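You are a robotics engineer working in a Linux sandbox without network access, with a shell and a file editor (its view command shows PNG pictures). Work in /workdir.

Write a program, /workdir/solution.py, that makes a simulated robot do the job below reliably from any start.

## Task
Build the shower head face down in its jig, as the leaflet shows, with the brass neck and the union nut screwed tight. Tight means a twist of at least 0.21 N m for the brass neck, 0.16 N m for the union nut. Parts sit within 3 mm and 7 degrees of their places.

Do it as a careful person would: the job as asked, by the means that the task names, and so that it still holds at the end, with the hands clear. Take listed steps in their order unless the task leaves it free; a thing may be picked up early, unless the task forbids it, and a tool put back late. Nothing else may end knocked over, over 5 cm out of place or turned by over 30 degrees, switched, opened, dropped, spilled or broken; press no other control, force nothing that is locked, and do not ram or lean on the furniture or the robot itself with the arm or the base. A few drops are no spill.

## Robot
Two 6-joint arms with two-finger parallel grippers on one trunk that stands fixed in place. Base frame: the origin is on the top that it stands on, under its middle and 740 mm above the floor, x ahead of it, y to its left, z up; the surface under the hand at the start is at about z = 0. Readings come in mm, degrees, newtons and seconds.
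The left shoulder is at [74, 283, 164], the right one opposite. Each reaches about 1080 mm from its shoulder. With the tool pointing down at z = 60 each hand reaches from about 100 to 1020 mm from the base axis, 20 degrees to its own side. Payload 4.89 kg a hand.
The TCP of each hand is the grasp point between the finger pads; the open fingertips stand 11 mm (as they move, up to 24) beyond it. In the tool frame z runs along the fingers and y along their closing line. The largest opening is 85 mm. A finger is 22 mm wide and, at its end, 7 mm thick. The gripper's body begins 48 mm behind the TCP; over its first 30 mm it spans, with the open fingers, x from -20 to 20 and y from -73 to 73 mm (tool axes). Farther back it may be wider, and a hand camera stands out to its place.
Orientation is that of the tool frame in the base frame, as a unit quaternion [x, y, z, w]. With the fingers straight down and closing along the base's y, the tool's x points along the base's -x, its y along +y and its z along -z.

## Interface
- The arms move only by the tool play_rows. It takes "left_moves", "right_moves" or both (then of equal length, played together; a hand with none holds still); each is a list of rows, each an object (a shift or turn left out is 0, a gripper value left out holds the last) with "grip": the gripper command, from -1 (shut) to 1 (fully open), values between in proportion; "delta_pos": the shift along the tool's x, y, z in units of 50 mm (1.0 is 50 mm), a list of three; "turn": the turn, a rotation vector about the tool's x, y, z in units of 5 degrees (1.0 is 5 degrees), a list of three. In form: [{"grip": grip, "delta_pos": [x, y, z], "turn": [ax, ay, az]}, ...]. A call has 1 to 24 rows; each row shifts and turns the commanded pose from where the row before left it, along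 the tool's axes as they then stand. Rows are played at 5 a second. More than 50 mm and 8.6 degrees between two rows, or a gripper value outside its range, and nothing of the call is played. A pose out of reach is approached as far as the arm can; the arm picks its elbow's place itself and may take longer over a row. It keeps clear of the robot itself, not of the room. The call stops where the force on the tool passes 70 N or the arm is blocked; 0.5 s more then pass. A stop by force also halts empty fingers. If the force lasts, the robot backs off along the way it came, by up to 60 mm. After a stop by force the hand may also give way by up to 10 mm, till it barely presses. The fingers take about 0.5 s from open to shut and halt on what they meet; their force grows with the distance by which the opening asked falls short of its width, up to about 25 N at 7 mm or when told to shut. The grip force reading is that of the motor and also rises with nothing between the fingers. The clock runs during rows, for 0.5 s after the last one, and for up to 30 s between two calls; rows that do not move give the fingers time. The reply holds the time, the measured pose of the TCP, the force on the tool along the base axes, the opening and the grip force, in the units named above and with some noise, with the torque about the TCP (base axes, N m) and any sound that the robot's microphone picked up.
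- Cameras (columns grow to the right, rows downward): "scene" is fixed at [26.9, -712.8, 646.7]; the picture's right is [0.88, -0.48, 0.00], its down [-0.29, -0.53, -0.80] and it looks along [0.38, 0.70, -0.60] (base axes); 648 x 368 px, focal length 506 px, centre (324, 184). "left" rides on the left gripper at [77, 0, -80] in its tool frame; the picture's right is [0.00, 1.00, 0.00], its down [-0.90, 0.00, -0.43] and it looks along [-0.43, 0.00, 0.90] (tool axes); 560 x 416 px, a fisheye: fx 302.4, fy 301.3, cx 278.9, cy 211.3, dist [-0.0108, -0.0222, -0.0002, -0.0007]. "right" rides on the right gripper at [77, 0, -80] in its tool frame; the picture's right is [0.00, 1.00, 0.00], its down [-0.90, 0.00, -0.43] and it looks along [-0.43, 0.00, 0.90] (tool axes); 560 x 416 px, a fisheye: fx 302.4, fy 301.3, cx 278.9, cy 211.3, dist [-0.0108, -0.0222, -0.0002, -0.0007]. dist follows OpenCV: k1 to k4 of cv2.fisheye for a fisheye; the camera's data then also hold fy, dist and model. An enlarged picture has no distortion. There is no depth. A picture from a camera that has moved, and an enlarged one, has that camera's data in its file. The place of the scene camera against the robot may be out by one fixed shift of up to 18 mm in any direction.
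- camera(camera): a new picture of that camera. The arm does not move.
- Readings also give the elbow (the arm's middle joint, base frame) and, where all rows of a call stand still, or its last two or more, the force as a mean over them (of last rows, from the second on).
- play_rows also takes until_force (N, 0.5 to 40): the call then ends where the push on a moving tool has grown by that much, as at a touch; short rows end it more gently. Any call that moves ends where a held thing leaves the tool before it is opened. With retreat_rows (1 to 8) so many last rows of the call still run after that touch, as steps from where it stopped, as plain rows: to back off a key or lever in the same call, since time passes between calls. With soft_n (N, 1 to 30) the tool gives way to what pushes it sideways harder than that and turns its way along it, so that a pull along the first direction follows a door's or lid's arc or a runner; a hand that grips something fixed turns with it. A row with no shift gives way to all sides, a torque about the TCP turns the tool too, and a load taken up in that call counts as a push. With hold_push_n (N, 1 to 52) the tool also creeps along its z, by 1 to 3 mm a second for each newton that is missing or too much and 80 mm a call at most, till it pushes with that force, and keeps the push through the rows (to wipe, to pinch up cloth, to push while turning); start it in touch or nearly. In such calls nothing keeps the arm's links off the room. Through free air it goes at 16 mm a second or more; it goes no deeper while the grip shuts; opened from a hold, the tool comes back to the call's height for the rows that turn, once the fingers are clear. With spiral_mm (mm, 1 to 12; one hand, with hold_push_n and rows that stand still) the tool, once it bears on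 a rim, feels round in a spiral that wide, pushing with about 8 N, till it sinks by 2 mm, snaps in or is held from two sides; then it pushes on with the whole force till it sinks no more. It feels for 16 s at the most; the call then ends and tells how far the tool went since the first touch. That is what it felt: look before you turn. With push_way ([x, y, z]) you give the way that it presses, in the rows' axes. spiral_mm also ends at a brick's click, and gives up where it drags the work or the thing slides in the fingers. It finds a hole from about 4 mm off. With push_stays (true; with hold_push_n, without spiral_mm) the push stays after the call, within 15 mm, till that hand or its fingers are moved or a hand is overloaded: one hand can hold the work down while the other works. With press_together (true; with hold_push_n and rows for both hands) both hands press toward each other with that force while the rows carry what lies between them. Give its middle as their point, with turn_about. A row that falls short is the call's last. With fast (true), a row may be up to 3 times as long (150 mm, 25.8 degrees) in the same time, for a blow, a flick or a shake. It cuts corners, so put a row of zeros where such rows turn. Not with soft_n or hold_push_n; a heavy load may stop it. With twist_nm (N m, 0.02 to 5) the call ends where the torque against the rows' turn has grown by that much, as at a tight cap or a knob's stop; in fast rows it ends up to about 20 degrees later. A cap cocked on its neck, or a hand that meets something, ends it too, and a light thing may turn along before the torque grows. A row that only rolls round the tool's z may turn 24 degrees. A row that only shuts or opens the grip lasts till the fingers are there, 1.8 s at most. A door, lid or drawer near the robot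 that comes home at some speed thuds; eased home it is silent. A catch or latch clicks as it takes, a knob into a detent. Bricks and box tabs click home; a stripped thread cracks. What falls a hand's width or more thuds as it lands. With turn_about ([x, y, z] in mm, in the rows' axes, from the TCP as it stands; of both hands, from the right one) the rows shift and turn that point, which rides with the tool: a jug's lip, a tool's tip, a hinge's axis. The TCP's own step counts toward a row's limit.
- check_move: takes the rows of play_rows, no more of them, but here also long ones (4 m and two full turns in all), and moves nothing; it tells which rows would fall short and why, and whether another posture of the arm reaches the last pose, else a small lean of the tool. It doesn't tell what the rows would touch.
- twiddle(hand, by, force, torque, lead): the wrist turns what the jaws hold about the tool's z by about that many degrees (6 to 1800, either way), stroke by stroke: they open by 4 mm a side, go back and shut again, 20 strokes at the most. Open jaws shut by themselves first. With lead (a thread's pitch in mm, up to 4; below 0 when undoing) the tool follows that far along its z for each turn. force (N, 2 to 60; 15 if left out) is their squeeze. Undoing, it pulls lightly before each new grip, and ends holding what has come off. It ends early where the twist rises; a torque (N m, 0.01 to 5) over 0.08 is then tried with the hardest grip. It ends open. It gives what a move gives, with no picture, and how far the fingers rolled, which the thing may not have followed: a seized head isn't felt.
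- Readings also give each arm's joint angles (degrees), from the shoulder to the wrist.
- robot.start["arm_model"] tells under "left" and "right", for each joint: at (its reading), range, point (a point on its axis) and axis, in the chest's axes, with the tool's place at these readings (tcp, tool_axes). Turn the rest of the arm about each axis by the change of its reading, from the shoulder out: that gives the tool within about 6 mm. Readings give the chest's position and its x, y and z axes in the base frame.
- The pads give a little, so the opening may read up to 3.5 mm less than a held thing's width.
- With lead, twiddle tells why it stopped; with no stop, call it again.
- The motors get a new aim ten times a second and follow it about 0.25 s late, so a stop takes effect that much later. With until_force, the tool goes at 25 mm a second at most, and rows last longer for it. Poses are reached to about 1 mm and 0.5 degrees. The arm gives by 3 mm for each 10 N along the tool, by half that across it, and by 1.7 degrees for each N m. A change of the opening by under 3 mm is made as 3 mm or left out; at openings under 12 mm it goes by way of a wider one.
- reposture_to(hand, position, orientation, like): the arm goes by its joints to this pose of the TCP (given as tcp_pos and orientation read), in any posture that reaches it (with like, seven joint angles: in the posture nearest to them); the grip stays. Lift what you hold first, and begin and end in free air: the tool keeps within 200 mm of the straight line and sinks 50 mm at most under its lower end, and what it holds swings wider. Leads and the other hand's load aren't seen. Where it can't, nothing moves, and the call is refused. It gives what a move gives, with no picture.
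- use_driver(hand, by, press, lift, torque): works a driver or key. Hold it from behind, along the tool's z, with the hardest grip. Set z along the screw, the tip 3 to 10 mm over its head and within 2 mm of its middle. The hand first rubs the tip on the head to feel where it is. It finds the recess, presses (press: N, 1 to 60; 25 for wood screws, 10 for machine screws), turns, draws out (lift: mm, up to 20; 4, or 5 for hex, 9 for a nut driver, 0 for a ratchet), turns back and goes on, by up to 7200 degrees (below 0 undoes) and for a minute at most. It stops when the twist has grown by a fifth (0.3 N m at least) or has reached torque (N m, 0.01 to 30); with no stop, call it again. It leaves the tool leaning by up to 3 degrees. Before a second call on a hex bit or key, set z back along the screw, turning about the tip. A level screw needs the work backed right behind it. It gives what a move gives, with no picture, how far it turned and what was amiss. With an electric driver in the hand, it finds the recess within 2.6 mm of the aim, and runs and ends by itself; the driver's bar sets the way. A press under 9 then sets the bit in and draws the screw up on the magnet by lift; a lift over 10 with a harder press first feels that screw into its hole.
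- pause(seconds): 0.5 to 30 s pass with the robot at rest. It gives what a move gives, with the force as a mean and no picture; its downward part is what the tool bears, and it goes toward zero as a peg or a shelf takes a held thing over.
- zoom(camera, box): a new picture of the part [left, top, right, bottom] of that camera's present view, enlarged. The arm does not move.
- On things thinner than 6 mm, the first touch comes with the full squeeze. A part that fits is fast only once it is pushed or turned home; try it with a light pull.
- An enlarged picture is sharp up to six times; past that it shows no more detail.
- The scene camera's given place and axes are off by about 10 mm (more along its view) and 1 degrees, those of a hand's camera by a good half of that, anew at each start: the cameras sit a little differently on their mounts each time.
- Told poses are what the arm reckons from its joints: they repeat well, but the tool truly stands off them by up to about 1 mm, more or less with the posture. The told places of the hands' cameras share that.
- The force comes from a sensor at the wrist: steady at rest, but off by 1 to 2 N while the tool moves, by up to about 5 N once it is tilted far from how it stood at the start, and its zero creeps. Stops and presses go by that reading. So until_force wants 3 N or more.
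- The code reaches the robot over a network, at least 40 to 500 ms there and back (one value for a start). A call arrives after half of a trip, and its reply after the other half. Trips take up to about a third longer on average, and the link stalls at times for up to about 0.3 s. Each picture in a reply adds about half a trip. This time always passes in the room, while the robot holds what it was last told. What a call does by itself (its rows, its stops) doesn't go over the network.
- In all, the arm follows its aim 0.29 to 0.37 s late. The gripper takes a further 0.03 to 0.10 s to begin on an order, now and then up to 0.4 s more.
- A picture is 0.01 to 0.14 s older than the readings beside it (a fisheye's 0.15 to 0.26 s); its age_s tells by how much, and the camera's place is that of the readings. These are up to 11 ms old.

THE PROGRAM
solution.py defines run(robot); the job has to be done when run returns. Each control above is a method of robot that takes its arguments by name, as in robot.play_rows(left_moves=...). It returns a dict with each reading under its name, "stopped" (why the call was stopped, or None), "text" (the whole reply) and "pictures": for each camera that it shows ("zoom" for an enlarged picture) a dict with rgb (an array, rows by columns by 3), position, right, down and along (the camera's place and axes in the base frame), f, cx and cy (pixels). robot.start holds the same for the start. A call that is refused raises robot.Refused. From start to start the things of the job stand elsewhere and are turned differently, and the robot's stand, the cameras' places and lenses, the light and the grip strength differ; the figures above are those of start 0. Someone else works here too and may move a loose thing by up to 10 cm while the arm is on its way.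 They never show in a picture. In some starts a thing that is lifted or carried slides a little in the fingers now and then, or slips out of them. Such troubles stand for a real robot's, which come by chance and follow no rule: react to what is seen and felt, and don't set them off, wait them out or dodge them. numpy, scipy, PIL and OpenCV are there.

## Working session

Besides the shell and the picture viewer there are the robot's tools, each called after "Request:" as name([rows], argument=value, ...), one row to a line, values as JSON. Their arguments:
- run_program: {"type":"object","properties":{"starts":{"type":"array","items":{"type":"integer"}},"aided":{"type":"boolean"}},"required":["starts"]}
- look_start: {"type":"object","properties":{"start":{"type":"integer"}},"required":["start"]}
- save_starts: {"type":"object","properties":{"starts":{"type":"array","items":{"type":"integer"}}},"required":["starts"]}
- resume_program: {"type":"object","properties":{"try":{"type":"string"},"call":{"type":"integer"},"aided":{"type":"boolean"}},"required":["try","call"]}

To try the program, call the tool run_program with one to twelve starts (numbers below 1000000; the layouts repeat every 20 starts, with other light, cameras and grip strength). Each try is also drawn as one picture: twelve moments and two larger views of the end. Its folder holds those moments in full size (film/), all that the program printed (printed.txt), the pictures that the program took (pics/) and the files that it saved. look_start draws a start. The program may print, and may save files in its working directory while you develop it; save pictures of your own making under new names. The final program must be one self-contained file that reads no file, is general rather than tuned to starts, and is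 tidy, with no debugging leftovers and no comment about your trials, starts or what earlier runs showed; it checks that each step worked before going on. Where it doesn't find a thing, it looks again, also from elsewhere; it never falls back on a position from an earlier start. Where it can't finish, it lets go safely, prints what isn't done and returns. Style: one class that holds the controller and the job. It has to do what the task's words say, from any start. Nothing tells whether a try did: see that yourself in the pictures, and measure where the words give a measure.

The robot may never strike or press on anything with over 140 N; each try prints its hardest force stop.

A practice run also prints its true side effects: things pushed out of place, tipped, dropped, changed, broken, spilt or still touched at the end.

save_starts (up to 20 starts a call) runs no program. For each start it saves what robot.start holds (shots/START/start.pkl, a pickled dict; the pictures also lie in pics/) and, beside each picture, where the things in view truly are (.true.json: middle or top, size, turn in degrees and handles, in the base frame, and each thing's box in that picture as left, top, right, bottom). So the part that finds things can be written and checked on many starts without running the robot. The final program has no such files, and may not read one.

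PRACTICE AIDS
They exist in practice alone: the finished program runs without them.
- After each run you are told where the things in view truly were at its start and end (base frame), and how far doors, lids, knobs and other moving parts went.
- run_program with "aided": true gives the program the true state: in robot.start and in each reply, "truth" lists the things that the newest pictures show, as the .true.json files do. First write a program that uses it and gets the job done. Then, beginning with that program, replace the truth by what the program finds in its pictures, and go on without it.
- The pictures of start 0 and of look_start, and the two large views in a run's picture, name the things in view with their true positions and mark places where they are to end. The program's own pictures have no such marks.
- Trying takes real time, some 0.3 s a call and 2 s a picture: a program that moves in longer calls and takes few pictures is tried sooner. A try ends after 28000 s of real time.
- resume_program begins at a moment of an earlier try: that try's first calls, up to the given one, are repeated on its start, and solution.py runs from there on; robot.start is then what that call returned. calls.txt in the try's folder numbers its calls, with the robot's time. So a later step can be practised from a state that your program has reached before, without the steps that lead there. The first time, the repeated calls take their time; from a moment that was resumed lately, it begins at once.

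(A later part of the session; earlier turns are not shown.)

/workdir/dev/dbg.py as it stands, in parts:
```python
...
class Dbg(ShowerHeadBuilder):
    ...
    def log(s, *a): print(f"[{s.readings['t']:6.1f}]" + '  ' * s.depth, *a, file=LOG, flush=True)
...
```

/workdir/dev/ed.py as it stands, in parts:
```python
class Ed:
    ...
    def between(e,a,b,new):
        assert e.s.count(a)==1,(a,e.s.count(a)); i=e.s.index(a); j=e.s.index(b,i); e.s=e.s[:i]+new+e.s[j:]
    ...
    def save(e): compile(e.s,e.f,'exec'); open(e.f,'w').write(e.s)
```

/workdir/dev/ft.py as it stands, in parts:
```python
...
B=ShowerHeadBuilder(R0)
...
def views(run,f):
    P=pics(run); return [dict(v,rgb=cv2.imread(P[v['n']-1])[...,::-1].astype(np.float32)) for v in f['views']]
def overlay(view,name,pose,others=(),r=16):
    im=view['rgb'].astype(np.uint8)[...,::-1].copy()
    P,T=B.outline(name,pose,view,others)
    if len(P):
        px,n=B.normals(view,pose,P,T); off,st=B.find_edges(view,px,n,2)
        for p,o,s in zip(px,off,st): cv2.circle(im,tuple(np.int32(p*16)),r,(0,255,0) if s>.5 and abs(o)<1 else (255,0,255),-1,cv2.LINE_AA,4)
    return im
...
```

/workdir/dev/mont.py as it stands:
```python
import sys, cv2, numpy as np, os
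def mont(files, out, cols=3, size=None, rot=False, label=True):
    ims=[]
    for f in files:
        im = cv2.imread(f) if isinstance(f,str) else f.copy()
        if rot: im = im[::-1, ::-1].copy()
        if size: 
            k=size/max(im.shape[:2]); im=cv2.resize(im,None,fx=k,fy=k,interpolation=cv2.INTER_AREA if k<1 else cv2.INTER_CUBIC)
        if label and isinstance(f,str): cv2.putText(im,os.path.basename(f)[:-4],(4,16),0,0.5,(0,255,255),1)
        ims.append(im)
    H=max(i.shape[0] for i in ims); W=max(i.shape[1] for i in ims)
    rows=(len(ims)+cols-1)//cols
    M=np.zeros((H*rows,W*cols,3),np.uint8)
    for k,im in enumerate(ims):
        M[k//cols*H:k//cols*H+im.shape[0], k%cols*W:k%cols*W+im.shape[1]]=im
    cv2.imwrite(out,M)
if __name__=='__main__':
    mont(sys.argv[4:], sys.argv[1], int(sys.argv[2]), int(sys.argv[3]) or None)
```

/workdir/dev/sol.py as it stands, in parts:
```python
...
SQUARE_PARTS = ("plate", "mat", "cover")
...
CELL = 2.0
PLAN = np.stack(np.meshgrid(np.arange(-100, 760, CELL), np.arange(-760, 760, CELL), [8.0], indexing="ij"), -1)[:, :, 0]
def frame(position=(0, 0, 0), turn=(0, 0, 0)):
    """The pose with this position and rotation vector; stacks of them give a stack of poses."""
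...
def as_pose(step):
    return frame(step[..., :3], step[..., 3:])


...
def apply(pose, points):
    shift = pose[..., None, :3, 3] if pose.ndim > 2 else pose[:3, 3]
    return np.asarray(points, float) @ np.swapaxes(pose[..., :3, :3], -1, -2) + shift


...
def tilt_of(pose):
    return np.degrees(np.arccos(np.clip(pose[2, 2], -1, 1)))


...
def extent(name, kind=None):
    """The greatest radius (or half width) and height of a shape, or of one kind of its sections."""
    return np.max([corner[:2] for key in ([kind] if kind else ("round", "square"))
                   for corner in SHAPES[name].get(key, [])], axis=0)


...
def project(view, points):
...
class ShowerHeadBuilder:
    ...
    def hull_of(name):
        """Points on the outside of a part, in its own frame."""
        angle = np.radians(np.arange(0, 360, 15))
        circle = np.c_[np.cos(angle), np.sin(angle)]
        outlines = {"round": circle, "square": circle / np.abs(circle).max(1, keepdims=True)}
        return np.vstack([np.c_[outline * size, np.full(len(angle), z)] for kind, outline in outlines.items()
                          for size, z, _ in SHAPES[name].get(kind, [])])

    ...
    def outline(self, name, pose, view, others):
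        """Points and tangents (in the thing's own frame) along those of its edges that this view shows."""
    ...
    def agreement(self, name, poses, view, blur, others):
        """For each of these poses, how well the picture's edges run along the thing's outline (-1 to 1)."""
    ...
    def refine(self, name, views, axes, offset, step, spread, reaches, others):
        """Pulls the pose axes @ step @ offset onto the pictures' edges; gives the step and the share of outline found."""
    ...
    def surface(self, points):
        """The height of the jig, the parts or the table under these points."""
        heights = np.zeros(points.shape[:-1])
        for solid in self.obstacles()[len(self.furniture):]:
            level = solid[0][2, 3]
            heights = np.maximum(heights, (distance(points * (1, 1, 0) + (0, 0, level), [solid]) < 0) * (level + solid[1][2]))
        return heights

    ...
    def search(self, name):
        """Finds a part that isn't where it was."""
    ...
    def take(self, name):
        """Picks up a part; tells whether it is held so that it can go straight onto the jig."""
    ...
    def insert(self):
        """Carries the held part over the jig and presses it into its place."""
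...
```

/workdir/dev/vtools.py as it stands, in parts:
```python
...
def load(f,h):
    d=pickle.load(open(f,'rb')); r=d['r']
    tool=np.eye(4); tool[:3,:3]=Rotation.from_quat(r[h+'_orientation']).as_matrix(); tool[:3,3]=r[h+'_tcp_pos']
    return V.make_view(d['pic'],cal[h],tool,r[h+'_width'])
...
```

```bash
cd /workdir && cat dev/dbg.py dev/mk.sh dev/m3.py dev/ft.py dev/ds.py dev/ed.py dev/lg.sh; ls runs | tail -40
```

```text
# ======== development logging (not part of the final program)
import pickle, time, traceback
np.set_printoptions(suppress=True, precision=1, linewidth=220)
def P6(p): return f"{p[:3,3]} h{heading_of(p):.1f} t{tilt_of(p):.1f}"
class Dbg(ShowerHeadBuilder):
    depth = 0; npic = 0; ncall = 0; states = {}; fits = []; truth = {}; quiet = False
    def log(s, *a): print(f"[{s.readings['t']:6.1f}]" + '  ' * s.depth, *a, file=LOG, flush=True)
    def call(s, control, **kw):
        r = super().call(control, **kw); s.ncall += 1
        for t in r.get('truth') or []: s.truth[t['name']] = t
        if control in ('camera', 'zoom'): s.npic += 1
        heard = [l for l in r['text'].split('\n') if 'heard' in l]
        if control == 'check_move':
            if 'every row is in reach' not in r['text']: s.log('CHECK', r['text'][:200].replace('\n', ' '))
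        elif control in ('play_rows', 'twiddle') and (r.get('stopped') or heard or len(kw) > 1):
            o = {k: v for k, v in kw.items() if 'moves' not in k and k != 'hand'}
            part = P6(s.tool() @ s.held[1]) if s.held else f'tcp{s.tool()[:3,3]}'
            s.log(control, o, part, 'F', s.reading('contact_force'), 'M', s.reading('moment'), 'w', s.reading('width'), (r.get('stopped') or '')[:110], *heard)
        return r
    def view_of(s, pic):
        v = super().view_of(pic); v['n'] = s.npic; return v
    def locate(s, name, views, expected, spans, spread, others=(), axes=None):
        t0 = time.time()
        p, q = super().locate(name, views, expected, spans, spread, others, axes)
        s.fits.append(dict(name=name, views=[{k: v for k, v in w.items() if isinstance(k, str) and k not in ('rgb', 'smooth')} for w in views], expected=expected, spans=spans, spread=spread, others=list(others), axes=axes, pose=p, q=q, quiet=s.quiet))
        if not s.quiet:
            t = s.truth.get(PARTS[name]['label']) if name in PARTS else None
            s.log(f"fit#{len(s.fits)-1} {name} q{q:.2f}", P6(p), 'd', p[:3, 3] - expected[:3, 3], f"TRUE {t['centre']} z{t['foot_top_z']} y{t['yaw']} t{t['tilt']}" if t else '')
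        return p, q
    def identify(s, *a, **k):
        n = len(s.fits); s.quiet = True
        try: super().identify(*a, **k)
        finally: s.quiet = False
        best = {}
        for i, f in enumerate(s.fits[n:]):
            if f['q'] > best.get(f['name'], (-1,))[0]: best[f['name']] = (f['q'], n + i)
        rank = sorted(best.items(), key=lambda kv: -kv[1][0])
        if rank: s.log(f"id#{rank[0][1][1]}", P6(s.fits[rank[0][1][1]]['pose']), ' '.join(f"{k}:{v[0]:.2f}" for k, v in rank))
    def locate_anyhow(s, name, views, middle, supports, others):
        t0 = time.process_time(); p, q = super().locate_anyhow(name, views, middle, supports, others)
        s.fits.append(dict(name=name, views=[{k: v for k, v in w.items() if isinstance(k, str) and k not in ('rgb', 'smooth')} for w in views], middle=middle, supports=supports, others=list(others), pose=p, q=q))
        t = s.truth.get(PARTS[name]['label'])
        s.log(f"any#{len(s.fits)-1} {name} q{q:.2f} mid{apply(p, (0, 0, extent(name)[1] / 2))} t{tilt_of(p):.0f} at{middle} sup{sorted(map(int, supports))} {time.process_time()-t0:.0f}s", f"TRUE {t['centre']} t{t['tilt']}" if t else '')
        return p, q
    def snapshot(s):
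        import copy
        st = {k: v for k, v in s.__dict__.items() if k not in ('robot', 'sections', 'readings', 'lenses', 'depth', 'quiet') and not callable(v)}
        st['lenses'] = {h: {k: (v[..., :1].astype(np.uint8) if k == 'rgb' else v) for k, v in l.items() if isinstance(k, str) and k != 'smooth'} for h, l in s.lenses.items()}
        st['jig_views'] = {n: (h, [dict(v, rgb=v['rgb'].astype(np.uint8)) for v in vs]) for n, (h, vs) in s.jig_views.items() if n >= len(s.built) - 1}
        st['readings'] = {k: v for k, v in s.readings.items() if k != 'pictures'}
        pickle.dump(st, open(f'state{s.ncall}.pkl', 'wb')); s.log('state', s.ncall)
    def advance(s, name):
        s.snapshot(); return super().advance(name)
RESUME = None
def _wrap(n, show):
    def f(s, *a, **k):
        s.log(n, s.hand, *[x for x in a if isinstance(x, str)]); s.depth += 1
        try:
            r = getattr(super(Dbg, s), n)(*a, **k)
            if show: s.log('->', show(s, r))
            return r
        except InterruptedError as e:
            if not hasattr(e, 'seen'): e.seen = 1; s.log('!!', e)
            raise
        finally: s.depth -= 1
    setattr(Dbg, n, f)
_loose = lambda s, r: ' '.join(f"{n}({p[0,3]:.0f},{p[1,3]:.0f} t{tilt_of(p):.0f} q{s.fit_quality[n]:.2f})" for n, p in s.loose.items())
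_held = lambda s, r: f"w{s.reading('width')} held {as_step(hand_pose((0,0,0)) @ s.held[1])} lean{lean_of(s.tool()):.0f} head{heading_of(s.tool()):.0f}"
for _n, _show in dict(find_furniture=lambda s, r: P6(s.jig) + ' ' + ' '.join(str(f[0][:2, 3]) for f in s.furniture[-4:]), calibrate=lambda s, r: f"{as_step(s.mounts[s.hand])} {P6(s.jig)}", survey=_loose, search=_loose, examine=None, check_top=None, choose_grasp=lambda s, r: f"lean{lean_of(s.tool()):.0f} head{heading_of(s.tool()):.0f} w{s.reading('width')}", changes_at_jig=lambda s, r: ' '.join(map(str, r)),
                      take=_held, set_down=None, insert=None, inspect=None, screw=None, measure_twist=lambda s, r: f"{r:.3f}", recover=None).items(): _wrap(_n, _show)
def run(robot):
    global LOG
    LOG = open('log.txt', 'w')
    t0 = time.time()
    if RESUME:
        b = Dbg.__new__(Dbg); b.__dict__.update(pickle.load(open(f'/workdir/runs/{RESUME[0]}/state{RESUME[1]}.pkl', 'rb'))); b.robot = robot; b.sections = {}; b.npic = 0
        b.jig_views = {n: (h, [dict(v, rgb=v['rgb'].astype(np.float32)) for v in vs]) for n, (h, vs) in b.jig_views.items()}
    else: b = Dbg(robot)
    try: MAIN(b)
    except Exception: traceback.print_exc(file=LOG); LOG.flush(); raise
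    finally:
        pickle.dump(b.fits, open('fits.pkl', 'wb')); b.log('end', f'real {time.time()-t0:.0f}s cpu {time.process_time():.0f}s pics {b.npic}')
def MAIN(b): b.run()
#!/bin/sh
cd /workdir
if [ "$1" = final ]; then cp dev/sol.py solution.py; else cat dev/sol.py dev/dbg.py "$@" > solution.py; fi
python3 -m py_compile solution.py
# practice only: lets parts fall on purpose to exercise the recovery
import random
def MAIN(b):
    rng=random.Random(int(abs(b.robot.start['left_tcp_pos'][0])*10)); done=set(); insert=b.insert
    def dropping():
        name,held=b.held
        if name in done or name in SKIP: return insert()
        done.add(name); sq=name in SQUARE_PARTS
        here=b.tool()[:3,3]; on=rng.random()<ONJIG; a=rng.uniform(0,6.28); r=rng.uniform(25,75)
        place=b.jig[:3,3]+(r*np.cos(a),r*np.sin(a),0) if on else here*(1,1,0)
        lean=0 if sq else rng.choice([0,30,50,60,60]); z=PARTS[name]['entry']+12 if on else 55
        sp=b.spheres(b.reading('width')); opts=[]
        for h in range(0,360,30):
            t=hand_pose((0,0,0),h+rng.uniform(0,30),lean); mid=apply(t@held,(0,0,10))
            t=frame((*(place-mid)[:2],z-b.lowest(t,sp)))@t
            opts.append((b.cost_of([t],sp,b.obstacles())+rng.random()*5,t))
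        b.travel_to_best(opts); b.log('DROP',name,'on jig' if on else 'table',lean,place)
        b.grip(0) if 0 else b.call('play_rows',**{f'{b.hand}_moves':[{'grip':1},{},{}]})
        b.check_hold('left the tool')
    b.insert=dropping
    b.run()
SKIP=(); ONJIG=.5
import sys, pickle, glob, cv2, json, os
sys.path.insert(0,'/workdir/dev')
from sol import *
from mont import mont
np.set_printoptions(suppress=True, precision=1, linewidth=200)
class R0: start={'arm_model':{'left':{'point':[[60,420,0]]},'right':{'point':[[60,-420,0]]}}}
B=ShowerHeadBuilder(R0)
def pics(run): return [f for f in sorted(glob.glob(f'/workdir/runs/{run}/pics/*.png'),key=lambda f:int(os.path.basename(f).split('_')[0])) if not os.path.basename(f).startswith('000')]
def fits(run): return pickle.load(open(f'/workdir/runs/{run}/fits.pkl','rb'))
def views(run,f):
    P=pics(run); return [dict(v,rgb=cv2.imread(P[v['n']-1])[...,::-1].astype(np.float32)) for v in f['views']]
def overlay(view,name,pose,others=(),r=16):
    im=view['rgb'].astype(np.uint8)[...,::-1].copy()
    P,T=B.outline(name,pose,view,others)
    if len(P):
        px,n=B.normals(view,pose,P,T); off,st=B.find_edges(view,px,n,2)
        for p,o,s in zip(px,off,st): cv2.circle(im,tuple(np.int32(p*16)),r,(0,255,0) if s>.5 and abs(o)<1 else (255,0,255),-1,cv2.LINE_AA,4)
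    return im
if __name__=='__main__':
    ims=[]; run=None
    for a in sys.argv[3:]:
        if 'start' in a: run=a; F=fits(run); continue
        f=F[int(a.rstrip('r'))]
        for v in views(run,f):
            im=v['rgb'].astype(np.uint8)[...,::-1].copy() if a.endswith('r') else overlay(v,f['name'],f['pose'],f['others'])
            cv2.putText(im,f"{a} {f['name']} {f['q']:.2f}",(4,22),0,.8,(0,255,255),2); ims.append(im)
    mont(ims,'/workdir/tmp/m.png',int(sys.argv[1]),int(sys.argv[2]))
def whole(f,mount=np.eye(4),width=85):
    j=json.load(open(f[:-4]+'.json')); j=j.get('camera',j)
    axes=np.column_stack([j[k] for k in('right','down','along')]); told=frame(j['position'],Rotation.from_matrix(axes).as_rotvec(degrees=True))
    c=np.eye(4); c[:3,:3]=Rotation.from_matrix(np.array([[0,1,0],[-.903,0,-.4295],[-.4295,0,.903]]).T).as_matrix(); c[:3,3]=(76.6,0,-79.6)
    return dict(rgb=cv2.imread(f)[...,::-1].astype(np.float32),told=told,pose=told@mount,focal=np.array([j['f'],j.get('fy',j['f'])]),dist=j.get('dist'),centre=np.array([j['cx'],j['cy']]),tool=told@inv(c),width=width)
import sys; sys.path.insert(0,'/workdir/dev')
from ft import *
import re,ast
def dataset():
    out=[]
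    for run,mounts in (('022_start14',dict(right=[-5.4,-4.1,5.5,.5,-.2,0],left=[-.8,4.7,-1.4,-.3,-.6,-.2])),('022_start5',dict(right=[-1.5,4.9,10.8,-.5,.2,.1],left=[-.1,2,-3.1,.5,0,0]))):
        T=[ast.literal_eval(l[l.index('{'):]) for l in open(f'/workdir/runs/{run}/log.txt') if "{'name'" in l]
        P=pics(run); W=[k for k,f in enumerate(P) if 'zoom' not in f][-len(T):]
        for t,k in zip(T,W):
            h='left' if 'left' in P[k] else 'right'
            n=next(n for n,p in PARTS.items() if p['label']==t['name'])
            out.append((n,[whole(f,as_pose(np.array(mounts[h],float))) for f in P[k+1:k+4]],t))
    D=pickle.load(open('/workdir/runs/022_start1/data.pkl','rb'))
    for k in range(0,15,3): out.append((D[k][0],[dict(d[1],rgb=d[1]['rgb'].astype(np.float32)) for d in D[k:k+3]],D[k][2]))
    return out
if __name__=='__main__':
    ims=[]
    for n,vs,t in dataset()[:7]:
        print(n,t['centre'],t['tilt'])
        for v in vs[1:]: ims.append(v['rgb'].astype(np.uint8)[130:430,130:430,::-1])
    mont(ims,'/workdir/tmp/m.png',6,280)
class Ed:
    def __init__(e,f='/workdir/dev/sol.py'): e.f=f; e.s=open(f).read()
    def between(e,a,b,new):
        assert e.s.count(a)==1,(a,e.s.count(a)); i=e.s.index(a); j=e.s.index(b,i); e.s=e.s[:i]+new+e.s[j:]
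    def rep(e,a,b):
        assert e.s.count(a)==1,(a,e.s.count(a)); e.s=e.s.replace(a,b)
    def save(e): compile(e.s,e.f,'exec'); open(e.f,'w').write(e.s)
#!/bin/sh
# lg.sh RUN FROM TO : compact log
awk -v a="${2:-0}" -v b="${3:-99999}" '{t=substr($0,2,6)+0; if (t>=a && t<=b) print}' /workdir/runs/$1/log.txt | grep -v "jig q0.[6-9]\|until_force.: 4} tcp.*w [0-9.]* *$\|\] *state \|choose_grasp\|changes_at_jig \|\] *recover\|\] *examine\|hold_push_n.: 8\|\] *inspect" | sed "s/play_rows //; s/stopped in row [0-9]* ([a-z]* hand): the force on the tool changed.*/TOUCH/; s/'//g; s/  */ /g; s/\[ /[/g; s/ M \[[^]]*\]//; s/\.0\([],]\)/\1/g; s/-> .*q0.[0-9]*)$/->/" | cut -c1-${4:-170}
008_start6
009_start0
010_start0
011_start0
012_start0
013_start0
014_start0
015_start0
016_start0
017_start0
018_start1
018_start12
018_start14
018_start17
018_start2
018_start3
018_start4
018_start5
018_start7
018_start9
019_start1
020_start1
021_start0
021_start18
021_start2
021_start4
021_start6
021_start9
022_start1
022_start14
022_start3
022_start5
023_start1
023_start12
023_start17
023_start7
024_start1
024_start12
024_start17
024_start7
```

```bash
cd /workdir && grep -h "any#" runs/024_start1/log.txt | cut -c1-200 | awk '{ if ($0 ~ /q0\.[3-9]/) print }' | sed 's/  */ /g' | cut -c1-150 | grep -v "q0.3[0-3]" | head -70
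```

```text
[ 156.0] any#58 plate q0.81 mid[159. 141.4 18.9] t0 at[158. 142. 8.] sup[0] 49s TRUE [159.0, 141.0, 19.0] t0
[ 156.0] any#59 cover q0.44 mid[159.1 141.2 16. ] t6 at[158. 142. 8.] sup[0] 20s TRUE [467.0, 376.0, 11.0] t0
[ 156.0] any#60 mat q0.50 mid[158.5 141.7 7.8] t0 at[158. 142. 8.] sup[0] 42s TRUE [305.0, -172.0, 7.0] t0
[ 225.3] any#63 plate q0.79 mid[157.4 143.2 18.8] t0 at[154. 142. 8.] sup[0] 45s TRUE [158.0, 143.0, 19.0] t0
[ 225.3] any#64 cover q0.41 mid[157.3 144.7 18.9] t6 at[154. 142. 8.] sup[0] 21s TRUE [467.0, 376.0, 11.0] t0
[ 225.3] any#65 mat q0.44 mid[167.2 144.5 7.3] t2 at[154. 142. 8.] sup[0] 43s TRUE [305.0, -172.0, 7.0] t0
[ 378.6] any#76 mat q0.87 mid[290.2 54.1 26.5] t1 at[289.5 54.4 25. ] sup[0, 17, 19, 50] 192s TRUE [291.0, 53.0, 27.0] t1
[ 443.5] any#79 mat q0.90 mid[291.9 200.1 6.4] t0 at[292.3 199.8 6.4] sup[0] 47s TRUE [292.0, 200.0, 7.0] t0
[ 576.9] any#92 cover q0.90 mid[466.2 375.6 10.2] t0 at[464. 374. 8.] sup[0] 22s TRUE [466.0, 376.0, 11.0] t0
[ 747.2] any#105 neck q0.54 mid[ 259.6 -105.2 14.4] t103 at[274. -89.7 8. ] sup[0, 17] 18s TRUE [259.0, -106.0, 16.0] t103
[ 747.2] any#109 limiter q0.38 mid[ 264.1 -104.8 25.6] t107 at[274. -89.7 8. ] sup[0, 17] 17s TRUE [237.0, -19.0, 9.0] t0
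[ 837.5] any#114 neck q0.57 mid[ 245. -159. 11.3] t1 at[ 244.9 -159.3 11.9] sup[0] 6s TRUE [244.0, -160.0, 12.0] t0
[1064.1] any#128 strainer q0.35 mid[181. -83.3 8.1] t27 at[182. -82. 8.] sup[0] 6s TRUE [442.0, -164.0, 10.0] t0
[1064.1] any#130 limiter q0.68 mid[181.4 -83.2 6.4] t91 at[182. -82. 8.] sup[0] 6s TRUE [181.0, -84.0, 7.0] t90
[1142.5] any#138 limiter q0.63 mid[175.8 -2.8 6.7] t89 at[174. -4. 8.] sup[0] 6s TRUE [176.0, -3.0, 7.0] t90
[1251.6] any#144 limiter q0.76 mid[124.5 33. 8.1] t1 at[124.6 32.4 9.5] sup[0] 6s TRUE [125.0, 32.0, 9.0] t0
[1338.7] any#154 ball q0.69 mid[412.2 151.5 15.2] t1 at[412.1 151.7 16.7] sup[0] 7s TRUE [412.0, 151.0, 17.0] t0
[1403.3] any#159 ball q0.44 mid[414.6 232.7 10.6] t91 at[418. 232. 8.] sup[0] 6s TRUE [415.0, 232.0, 12.0] t95
[1480.4] any#165 strainer q0.34 mid[308.9 231.6 8.7] t155 at[308. 230. 8.] sup[0] 6s TRUE [442.0, -164.0, 10.0] t0
[1480.4] any#166 ball q0.47 mid[298.9 230.5 10.2] t96 at[308. 230. 8.] sup[0] 7s TRUE [299.0, 230.0, 12.0] t95
[1556.3] any#171 ball q0.65 mid[341. 223.4 15.7] t1 at[340.4 223.8 16.7] sup[0] 6s TRUE [341.0, 223.0, 17.0] t0
[1698.6] any#182 strainer q0.56 mid[392.9 -66.6 4.6] t140 at[408. -83.2 8. ] sup[0, 17] 23s TRUE [442.0, -164.0, 10.0] t0
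[1739.0] any#183 nut q0.34 mid[411.2 -54.5 18.7] t75 at[413.9 -69.2 8. ] sup[0, 17, 20] 24s TRUE [502.0, 140.0, 19.0] t90
[1739.0] any#184 strainer q0.48 mid[399.1 -54.7 5.7] t105 at[413.9 -69.2 8. ] sup[0, 17, 20] 30s TRUE [442.0, -164.0, 10.0] t0
[1838.8] any#188 strainer q0.66 mid[ 442.9 -163.5 9.5] t1 at[ 442. -162. 8.] sup[0] 6s TRUE [442.0, -164.0, 10.0] t0
[1950.1] any#193 nut q0.34 mid[500.1 140.3 17.4] t90 at[484. 140. 8.] sup[0] 5s TRUE [502.0, 140.0, 19.0] t90
[1950.1] any#194 strainer q0.34 mid[494.8 141.6 6.8] t72 at[484. 140. 8.] sup[0] 6s TRUE [442.0, -164.0, 10.0] t0
[2169.4] any#207 nut q0.34 mid[ -72.5 -207.1 17.3] t90 at[ -62. -220. 8.] sup[0] 5s TRUE [502.0, 140.0, 19.0] t90
[2288.3] any#215 nut q0.53 mid[502.7 140.8 18.5] t90 at[488. 126. 8.] sup[0] 5s TRUE [502.0, 140.0, 19.0] t90
[2288.3] any#216 strainer q0.38 mid[495.8 140.5 4.3] t71 at[488. 126. 8.] sup[0] 6s TRUE [442.0, -164.0, 10.0] t0
[2344.0] any#221 nut q0.40 mid[435.3 200. 18.4] t90 at[436.2 199.6 18.5] sup[0] 5s TRUE [436.0, 200.0, 19.0] t90
[2363.8] any#222 nut q0.44 mid[435.7 200.1 18.6] t90 at[440. 200. 8.] sup[0] 5s TRUE [436.0, 200.0, 19.0] t90
[2418.7] any#225 nut q0.91 mid[436.6 199.5 11.9] t1 at[436.7 199.1 12.8] sup[0] 5s TRUE [437.0, 199.0, 13.0] t0
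[2639.3] any#239 strainer q0.64 mid[ 360.3 -121.3 8.1] t110 at[ 364. -126. 8.] sup[0] 6s TRUE [360.0, -122.0, 9.0] t112
[2698.7] any#244 strainer q0.58 mid[ 356.3 -160.2 8.7] t109 at[ 364.4 -160. 9.4] sup[0] 6s TRUE [356.0, -161.0, 9.0] t112
[2746.9] any#246 strainer q0.58 mid[ 343.9 -157.7 8.8] t111 at[ 339.9 -160. 9.5] sup[0] 5s TRUE [343.0, -158.0, 9.0] t112
[2789.3] any#248 strainer q0.49 mid[ 368. -158.2 8.1] t110 at[ 364.1 -160.2 9.6] sup[0] 6s TRUE [367.0, -159.0, 9.0] t112
[2832.2] any#250 strainer q0.55 mid[ 391.6 -158.6 7.6] t110 at[ 387.8 -160.6 9.9] sup[0] 6s TRUE [391.0, -159.0, 9.0] t112
[2874.3] any#252 strainer q0.58 mid[ 391.7 -159.1 8.9] t111 at[ 388.5 -160.5 9.7] sup[0] 6s TRUE [391.0, -160.0, 9.0] t112
[2917.6] any#254 strainer q0.58 mid[ 391.5 -158.1 9.4] t111 at[ 388.5 -160.3 9.7] sup[0] 5s TRUE [391.0, -159.0, 9.0] t112
[2959.4] any#256 strainer q0.53 mid[ 390.8 -158. 8.9] t111 at[ 387.9 -160.1 9.5] sup[0] 5s TRUE [390.0, -159.0, 9.0] t112
[3001.8] any#258 strainer q0.53 mid[ 392.9 -158.5 8.9] t111 at[ 389.4 -159.9 9.8] sup[0] 5s TRUE [392.0, -159.0, 9.0] t112
[3043.9] any#260 strainer q0.55 mid[ 391.4 -158.6 8.8] t111 at[ 388.3 -160. 9.8] sup[0] 5s TRUE [391.0, -159.0, 9.0] t112
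[3086.8] any#262 strainer q0.76 mid[ 246.5 -145.5 10. ] t61 at[ 252. -148. 8.] sup[0] 6s TRUE [246.0, -146.0, 10.0] t61
[3141.4] any#267 strainer q0.64 mid[ 243.9 -158.5 9.4] t1 at[ 244. -159.6 10.4] sup[0] 6s TRUE [243.0, -159.0, 10.0] t0
```

```bash
cd /workdir && python3 dev/ft.py 4 420 024_start1 193r 221r 193 221
```

```text
(no output)
```

View /workdir/tmp/m.png

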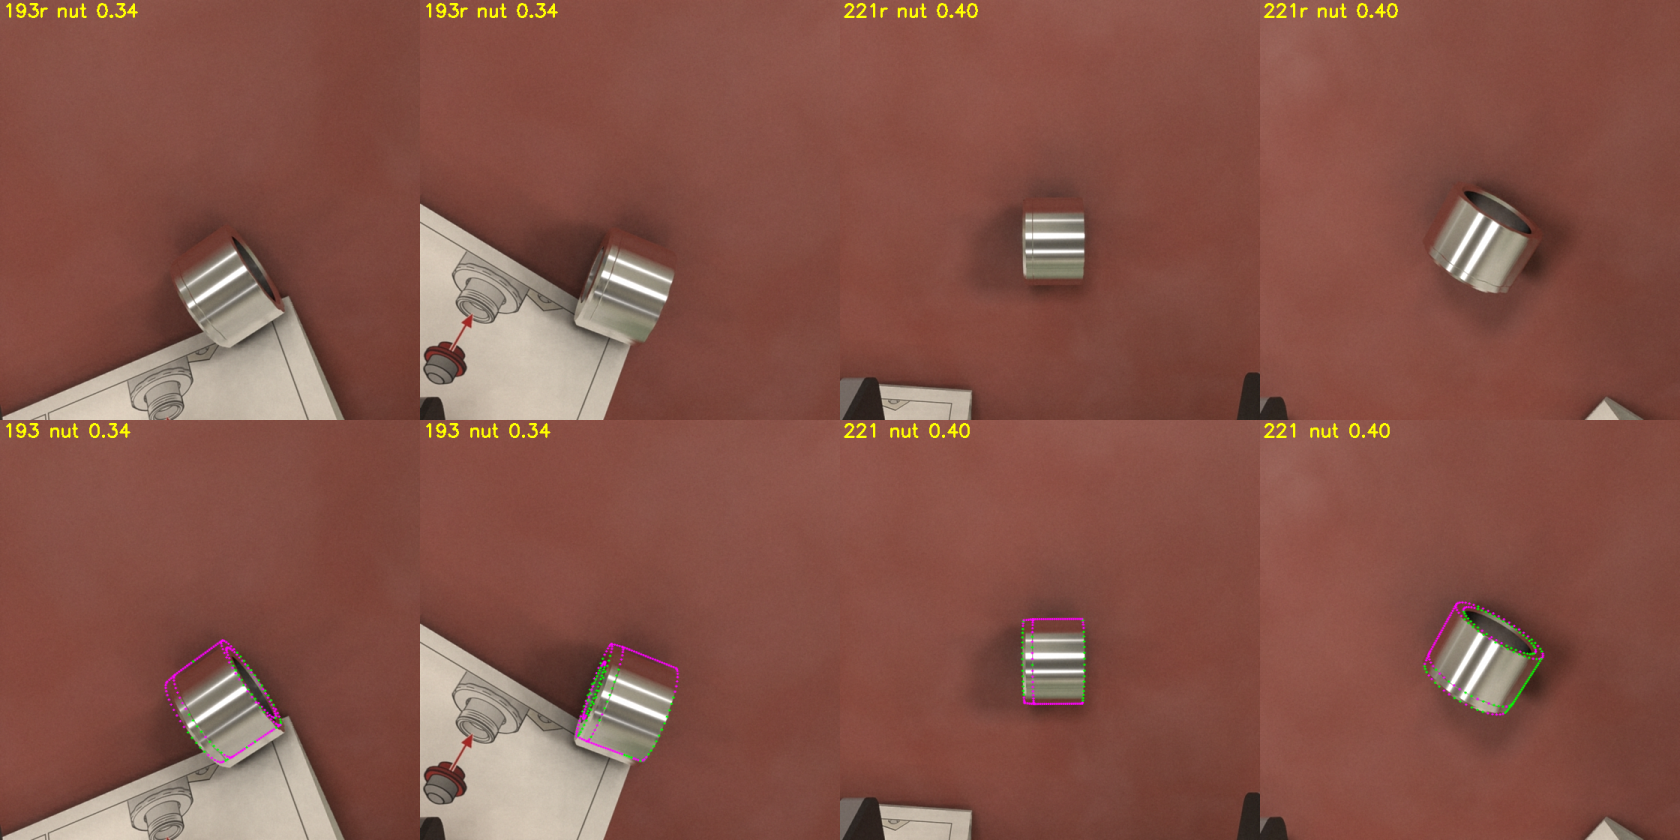

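```bash
cd /workdir && cp dev/sol.py dev/sol_v3.py && cat > tmp/e.py <<'EOF'
import sys; sys.path.insert(0,'dev')
from ed import Ed
e=Ed()
e.between('    def locate_anyhow(', '    # ---------------------------------------------------------------- finding things', '''    def ways_to_lie(self, name, middle):
        """Gives stacks of poses in which a part may have come to rest near a point; a square lies as low as it can."""
        square, (size, height) = name in SQUARE_PARTS, extent(name)
        ticks = np.arange(-56, 57, 4) if square else np.arange(-18, 19, 2)
        places = np.stack(np.meshgrid(ticks, ticks, 0), -1).reshape(-1, 3) + middle * (1, 1, 0)
        ground = ndimage.minimum_filter(self.surface(PLAN), 3)
        cells = np.int32((places - PLAN[0, 0])[:, :2] / CELL + 0.5) @ (ground.shape[1], 1)
        outside = np.mgrid[-5:6, -5:6, 0:1].reshape(3, -1).T * size / 5 if square else self.hull_of(name)
        tilts = [tilt * np.array([np.cos(way), np.sin(way), 0])
                 for tilt in ((0, 4, 8, 12, 17, 23, 30, 37) if square else range(0, 181, 15))
                 for way in np.linspace(0, 2 * np.pi, int((60 if square else 30) * np.sin(np.radians(tilt))) + 2)[1:]]
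        for turn in range(0, 90, 5) if square else [0]:
            attitudes = frame(turn=tilts) @ frame((0, 0, -height / 2), (0, 0, turn))
            heights = np.array([
                (ground.take(cells[:, None] + np.int32(np.round(points[:, :2] / CELL)) @ (ground.shape[1], 1), mode="clip")
                 - points[:, 2]).max(1) for points in apply(attitudes, outside)])
            for picked in [heights.argmin(0)] if square else range(len(tilts)):
                yield frame(places + np.outer(heights[picked, np.arange(len(places))], (0, 0, 1))) @ attitudes[picked]

    def locate_anyhow(self, name, views, middle, others):
        """Finds a part that lies in any attitude near a point; gives its pose and the quality of that fit."""
        square, centre = name in SQUARE_PARTS, frame((0, 0, extent(name)[1] / 2))
        pixel, pitch = norm(middle - views[0]["pose"][:3, 3]) / views[0]["focal"][0], 4 if square else 2
        nudges = frame(np.mgrid[-2:3, -2:3, -1:2].reshape(3, -1).T * (0.4, 0.4, 0.5) * pitch)

        def best_of(stacks, step, hiding, each, kept):
            tried = []
            for poses in stacks:
                scores = sum(self.agreement(name, poses, view, 0.65 * step / pixel, hiding) for view in views)
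                tried += [(scores[k], poses[k]) for k in np.argsort(-scores)[:each]]
            return [pose for _, pose in sorted(tried, key=lambda trial: -trial[0])[:kept]]

        rough = best_of(self.ways_to_lie(name, middle), pitch, (), 10 if square else 2, 100)
        fits = []
        for pose in best_of([nudges @ pose for pose in rough], 0.4 * pitch, others, 1, 24):
            step, spread = np.zeros(6), np.array([4, 4, 4, 8, 8, 5 if square else 0.01])
            for reaches in ((pitch / pixel, 0.65 * pitch / pixel, 4), (4, 3, 2, 2)):
                step, quality = self.refine(name, views, pose @ centre, inv(centre), step, spread, reaches, others)
            fits.append((pose @ centre @ as_pose(step) @ inv(centre), quality))
        return max(fits, key=lambda fit: fit[1])

''')
e.save()
EOF
python3 tmp/e.py && cat > dev/anyt.py <<'EOF'
import sys; sys.path.insert(0,'/workdir/dev')
from ft import *
import re,time,ast
def cases(run):
    """(fit index, fit, state, truth centre, truth tilt) of every any# fit of a run"""
    F=fits(run); out=[]; st=None
    for l in open(f'/workdir/runs/{run}/log.txt'):
        m=re.search(r'state (\d+)',l)
        if m: st=int(m.group(1))
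        m=re.search(r'any#(\d+) .*TRUE (\[.*\]) t(\d+)',l)
        if m: out.append((int(m.group(1)),F[int(m.group(1))],st,np.array(ast.literal_eval(m.group(2))),int(m.group(3))))
    return out
def setstate(run,st,name):
    s=pickle.load(open(f'/workdir/runs/{run}/state{st}.pkl','rb'))
    for k in('jig','furniture','built','loose'): setattr(B,k,s[k])
    B.loose.pop(name,None)
def redo(run,c):
    i,f,st,tc,tt=c; setstate(run,st,f['name']); t0=time.process_time()
    B.loose={n:p for n,p in B.loose.items() if norm(p[:2,3]-f['middle'][:2])>30}
    vs=views(run,f); p,q=B.locate_anyhow(f['name'],vs,f['middle'],f['others'])
    mid=apply(p,(0,0,extent(f['name'])[1]/2)); n=sum(len(B.outline(f['name'],p,v,f['others'])[0]) for v in vs)
    there=norm(tc[:2]-f['middle'][:2])<(80 if f['name'] in SQUARE_PARTS else 30)
    print(f"{run}#{i} {f['name']:8} {'TRUE' if there else 'junk'} old{f['q']:.2f} q{q:.2f} n{n} err{norm(mid[:2]-tc[:2]):.1f} z{mid[2]:.0f}/{tc[2]:.0f} t{tilt_of(p):.0f}/{tt} off{norm(tc[:2]-f['middle'][:2]):.0f} {time.process_time()-t0:.0f}s",flush=True)
    return vs,p,q
if __name__=='__main__':
    ims=[]
    for a in sys.argv[1:]:
        if 'start' in a: run=a; C={c[0]:c for c in cases(run)}; continue
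        vs,p,q=redo(run,C[int(a)]); f=C[int(a)][1]
        ims+=[overlay(v,f['name'],p,f['others']) for v in vs]
    mont(ims,'/workdir/tmp/m.png',4,400)
EOF
python3 dev/anyt.py 024_start7 46 024_start12 68 024_start17 47 024_start1 76 58 59 60 182 183 193
```

```text
024_start7#46 plate    TRUE old0.34 q0.82 n1268 err0.7 z38/38 t1/1 off44 8s
024_start12#68 plate    TRUE old0.45 q0.76 n1265 err0.5 z36/37 t0/0 off44 9s
024_start17#47 plate    TRUE old0.22 q0.77 n1271 err0.3 z37/37 t0/0 off53 9s
024_start1#76 mat      TRUE old0.87 q0.87 n1038 err1.3 z27/27 t1/1 off2 8s
024_start1#58 plate    TRUE old0.81 q0.81 n1271 err0.4 z19/19 t0/0 off1 8s
024_start1#59 cover    junk old0.44 q0.51 n560 err387.0 z16/11 t0/0 off388 4s
024_start1#60 mat      junk old0.50 q0.50 n1038 err346.2 z8/7 t0/0 off347 7s
024_start1#182 strainer junk old0.56 q0.23 n473 err110.5 z23/10 t58/0 off88 11s
024_start1#183 nut      junk old0.34 q0.36 n320 err215.1 z18/19 t105/90 off227 9s
024_start1#193 nut      TRUE old0.34 q0.51 n392 err1.3 z17/19 t90/90 off18 7s
```

```bash
cd /workdir && cat > tmp/b.py <<'EOF'
import sys; sys.path.insert(0,'/workdir/dev')
from anyt import *
run='024_start1'; C=[c for c in cases(run) if c[1]['name'] not in SQUARE_PARTS and c[1]['middle'][0]>0]
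sel=[c for c in C if norm(c[3][:2]-c[1]['middle'][:2])<30 and not 246<=c[0]<=260 or c[1]['q']>.25 and not 246<=c[0]<=260]
out={}
for c in sel[int(sys.argv[1])::2]:
    vs,p,q=redo(run,c); out[c[0]]=p
pickle.dump(out,open(f'/workdir/tmp/any{sys.argv[1]}.pkl','wb'))
EOF
(OMP_NUM_THREADS=1 python3 tmp/b.py 0 > tmp/b0.txt &  OMP_NUM_THREADS=1 python3 tmp/b.py 1 > tmp/b1.txt; wait); cat tmp/b0.txt tmp/b1.txt | sed 's/024_start1//' | sort -k3,3 -k2,2
```

```text
#193 nut      TRUE old0.34 q0.51 n392 err1.3 z17/19 t90/90 off18 7s
#215 nut      TRUE old0.53 q0.42 n389 err1.1 z18/19 t90/90 off20 7s
#221 nut      TRUE old0.40 q0.41 n319 err0.7 z18/19 t90/90 off0 7s
#222 nut      TRUE old0.44 q0.44 n319 err0.3 z19/19 t90/90 off4 7s
#225 nut      TRUE old0.91 q0.91 n192 err0.7 z12/13 t1/0 off0 6s
#106 nut      junk old0.26 q0.31 n192 err167.2 z11/13 t1/0 off152 7s
#157 nut      junk old0.28 q0.27 n192 err323.1 z23/13 t30/0 off317 7s
#181 nut      junk old0.29 q0.33 n392 err222.1 z18/19 t106/90 off242 9s
#183 nut      junk old0.34 q0.36 n320 err215.1 z18/19 t105/90 off227 9s
#154 ball     TRUE old0.69 q0.69 n511 err0.6 z15/17 t1/0 off1 9s
#159 ball     TRUE old0.44 q0.44 n468 err0.8 z10/12 t91/95 off3 9s
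#166 ball     TRUE old0.47 q0.50 n524 err0.3 z11/12 t96/95 off9 9s
#171 ball     TRUE old0.65 q0.65 n512 err0.4 z16/17 t1/0 off1 9s
#105 neck     TRUE old0.54 q0.54 n454 err1.0 z14/16 t103/103 off22 9s
#114 neck     TRUE old0.57 q0.56 n416 err1.5 z11/12 t2/0 off1 8s
#107 ball     junk old0.29 q0.31 n254 err279.2 z16/17 t166/0 off261 10s
#130 limiter  TRUE old0.68 q0.44 n403 err2.5 z4/7 t155/90 off2 8s
#138 limiter  TRUE old0.63 q0.41 n404 err1.0 z7/7 t154/90 off2 8s
#144 limiter  TRUE old0.76 q0.75 n464 err1.1 z8/9 t1/0 off1 8s
#109 limiter  junk old0.38 q0.34 n407 err91.2 z11/9 t151/0 off80 9s
#188 strainer TRUE old0.66 q0.66 n414 err1.0 z10/10 t1/0 off2 8s
#239 strainer TRUE old0.64 q0.64 n489 err0.7 z8/9 t109/112 off6 8s
#244 strainer TRUE old0.58 q0.58 n525 err0.8 z9/9 t109/112 off8 8s
#262 strainer TRUE old0.76 q0.47 n439 err2.2 z9/10 t127/61 off6 8s
#267 strainer TRUE old0.64 q0.63 n417 err1.1 z9/10 t1/0 off1 9s
#108 strainer junk old0.33 q0.30 n433 err189.2 z10/10 t146/0 off184 10s
#128 strainer junk old0.35 q0.36 n420 err272.5 z4/10 t155/0 off273 8s
#136 strainer junk old0.33 q0.35 n374 err311.6 z7/10 t159/0 off312 8s
#158 strainer junk old0.30 q0.32 n535 err391.9 z10/10 t104/0 off397 8s
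#165 strainer junk old0.34 q0.32 n435 err417.4 z8/10 t143/0 off416 8s
#182 strainer junk old0.56 q0.23 n473 err110.5 z23/10 t58/0 off88 12s
#184 strainer junk old0.48 q0.22 n390 err110.3 z4/10 t105/0 off99 12s
#194 strainer junk old0.34 q0.48 n537 err312.0 z10/10 t112/0 off307 8s
#216 strainer junk old0.38 q0.46 n510 err310.7 z9/10 t110/0 off294 9s
#223 strainer junk old0.30 q0.31 n518 err362.1 z10/10 t82/0 off364 9s
```

```bash
cd /workdir && cat > tmp/c.py <<'EOF'
import sys; sys.path.insert(0,'/workdir/dev')
from anyt import *
run='024_start1'; C={c[0]:c for c in cases(run)}
ims=[]
for i in (130,138,262,159,221,239,105):
    _,f,st,tc,tt=C[i]; name=f['name']; setstate(run,st,name); vs=views(run,f); true=f['pose']
    B.loose={}
    pixel=norm(f['middle']-vs[0]['pose'][:3,3])/vs[0]['focal'][0]
    cen=(0,0,extent(name)[1]/2)
    err=lambda p:(np.degrees(np.arccos(np.clip(p[:3,2]@true[:3,2],-1,1))),norm(apply(p,cen)-apply(true,cen)))
    T=[]
    for poses in B.ways_to_lie(name,f['middle']):
        sc=sum(B.agreement(name,poses,v,1.3/pixel,()) for v in vs); T.append((sc.max(),poses[sc.argmax()]))
    T.sort(key=lambda t:-t[0])
    r=[(k,round(t[0],2),*np.round(err(t[1]))) for k,t in enumerate(T) if err(t[1])[0]<14 and err(t[1])[1]<3]
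    nud=frame(np.mgrid[-2:3,-2:3,-1:2].reshape(3,-1).T*(.8,.8,1)); T2=[]
    for _,p in T[:100]:
        sc=sum(B.agreement(name,nud@p,v,.52/pixel,()) for v in vs); T2.append((sc.max(),nud[sc.argmax()]@p))
    T2.sort(key=lambda t:-t[0])
    r2=[(k,round(t[0],2),*np.round(err(t[1]))) for k,t in enumerate(T2) if err(t[1])[0]<14 and err(t[1])[1]<3]
    print(i,name,'pixel %.2f'%pixel,'top %.2f t%.0f'%(T[0][0],tilt_of(T[0][1])),np.array(r[:3]).tolist(),'| top %.2f t%.0f'%(T2[0][0],tilt_of(T2[0][1])),np.array(r2[:3]).tolist(), 'at true %.2f'%sum(B.agreement(name,true[None],v,.52/pixel,())[0] for v in vs))
    if i in(130,262):
        for p in (true,T2[0][1]):
            for v in vs:
                c=np.int32(project(v,apply(true,cen))); im=cv2.resize(overlay(v,name,p,r=8)[c[1]-60:c[1]+60,c[0]-60:c[0]+60],None,fx=3,fy=3); ims.append(im)
mont(ims,'/workdir/tmp/m.png',4,360)
EOF
python3 tmp/c.py
```

```text
130 limiter pixel 0.26 top 1.44 t165 [[62.0, 1.06, 5.0, 1.0], [78.0, 1.01, 7.0, 1.0]] | top 1.37 t165 [[3.0, 1.32, 5.0, 0.0], [11.0, 1.23, 7.0, 1.0]] at true 1.45
138 limiter pixel 0.26 top 1.37 t0 [[61.0, 1.01, 8.0, 1.0], [62.0, 0.99, 4.0, 1.0]] | top 1.38 t90 [[0.0, 1.38, 4.0, 1.0], [11.0, 1.2, 8.0, 0.0]] at true 1.46
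262 strainer pixel 0.29 top 1.64 t150 [[52.0, 1.19, 12.0, 2.0], [54.0, 1.17, 1.0, 2.0], [67.0, 1.07, 12.0, 2.0]] | top 1.41 t60 [[0.0, 1.41, 1.0, 1.0], [38.0, 1.09, 12.0, 1.0], [39.0, 1.09, 12.0, 1.0]] at true 1.44
159 ball pixel 0.33 top 0.85 t135 [[49.0, 0.64, 6.0, 2.0]] | top 0.72 t135 [[9.0, 0.62, 6.0, 2.0]] at true 0.85
221 nut pixel 0.33 top 1.01 t135 [[7.0, 0.94, 1.0, 1.0], [106.0, 0.69, 12.0, 3.0]] | top 0.93 t90 [[0.0, 0.93, 1.0, 1.0]] at true 0.92
239 strainer pixel 0.29 top 1.36 t165 [[31.0, 1.05, 5.0, 2.0], [45.0, 1.0, 11.0, 2.0], [58.0, 0.95, 13.0, 2.0]] | top 1.39 t105 [[0.0, 1.39, 5.0, 1.0], [7.0, 1.23, 11.0, 1.0], [28.0, 1.05, 13.0, 2.0]] at true 1.46
105 neck pixel 0.28 top 1.29 t105 [[0.0, 1.29, 5.0, 2.0], [8.0, 1.1, 8.0, 2.0], [72.0, 0.85, 14.0, 2.0]] | top 1.23 t105 [[0.0, 1.23, 5.0, 1.0], [53.0, 0.77, 14.0, 2.0]] at true 1.41
```

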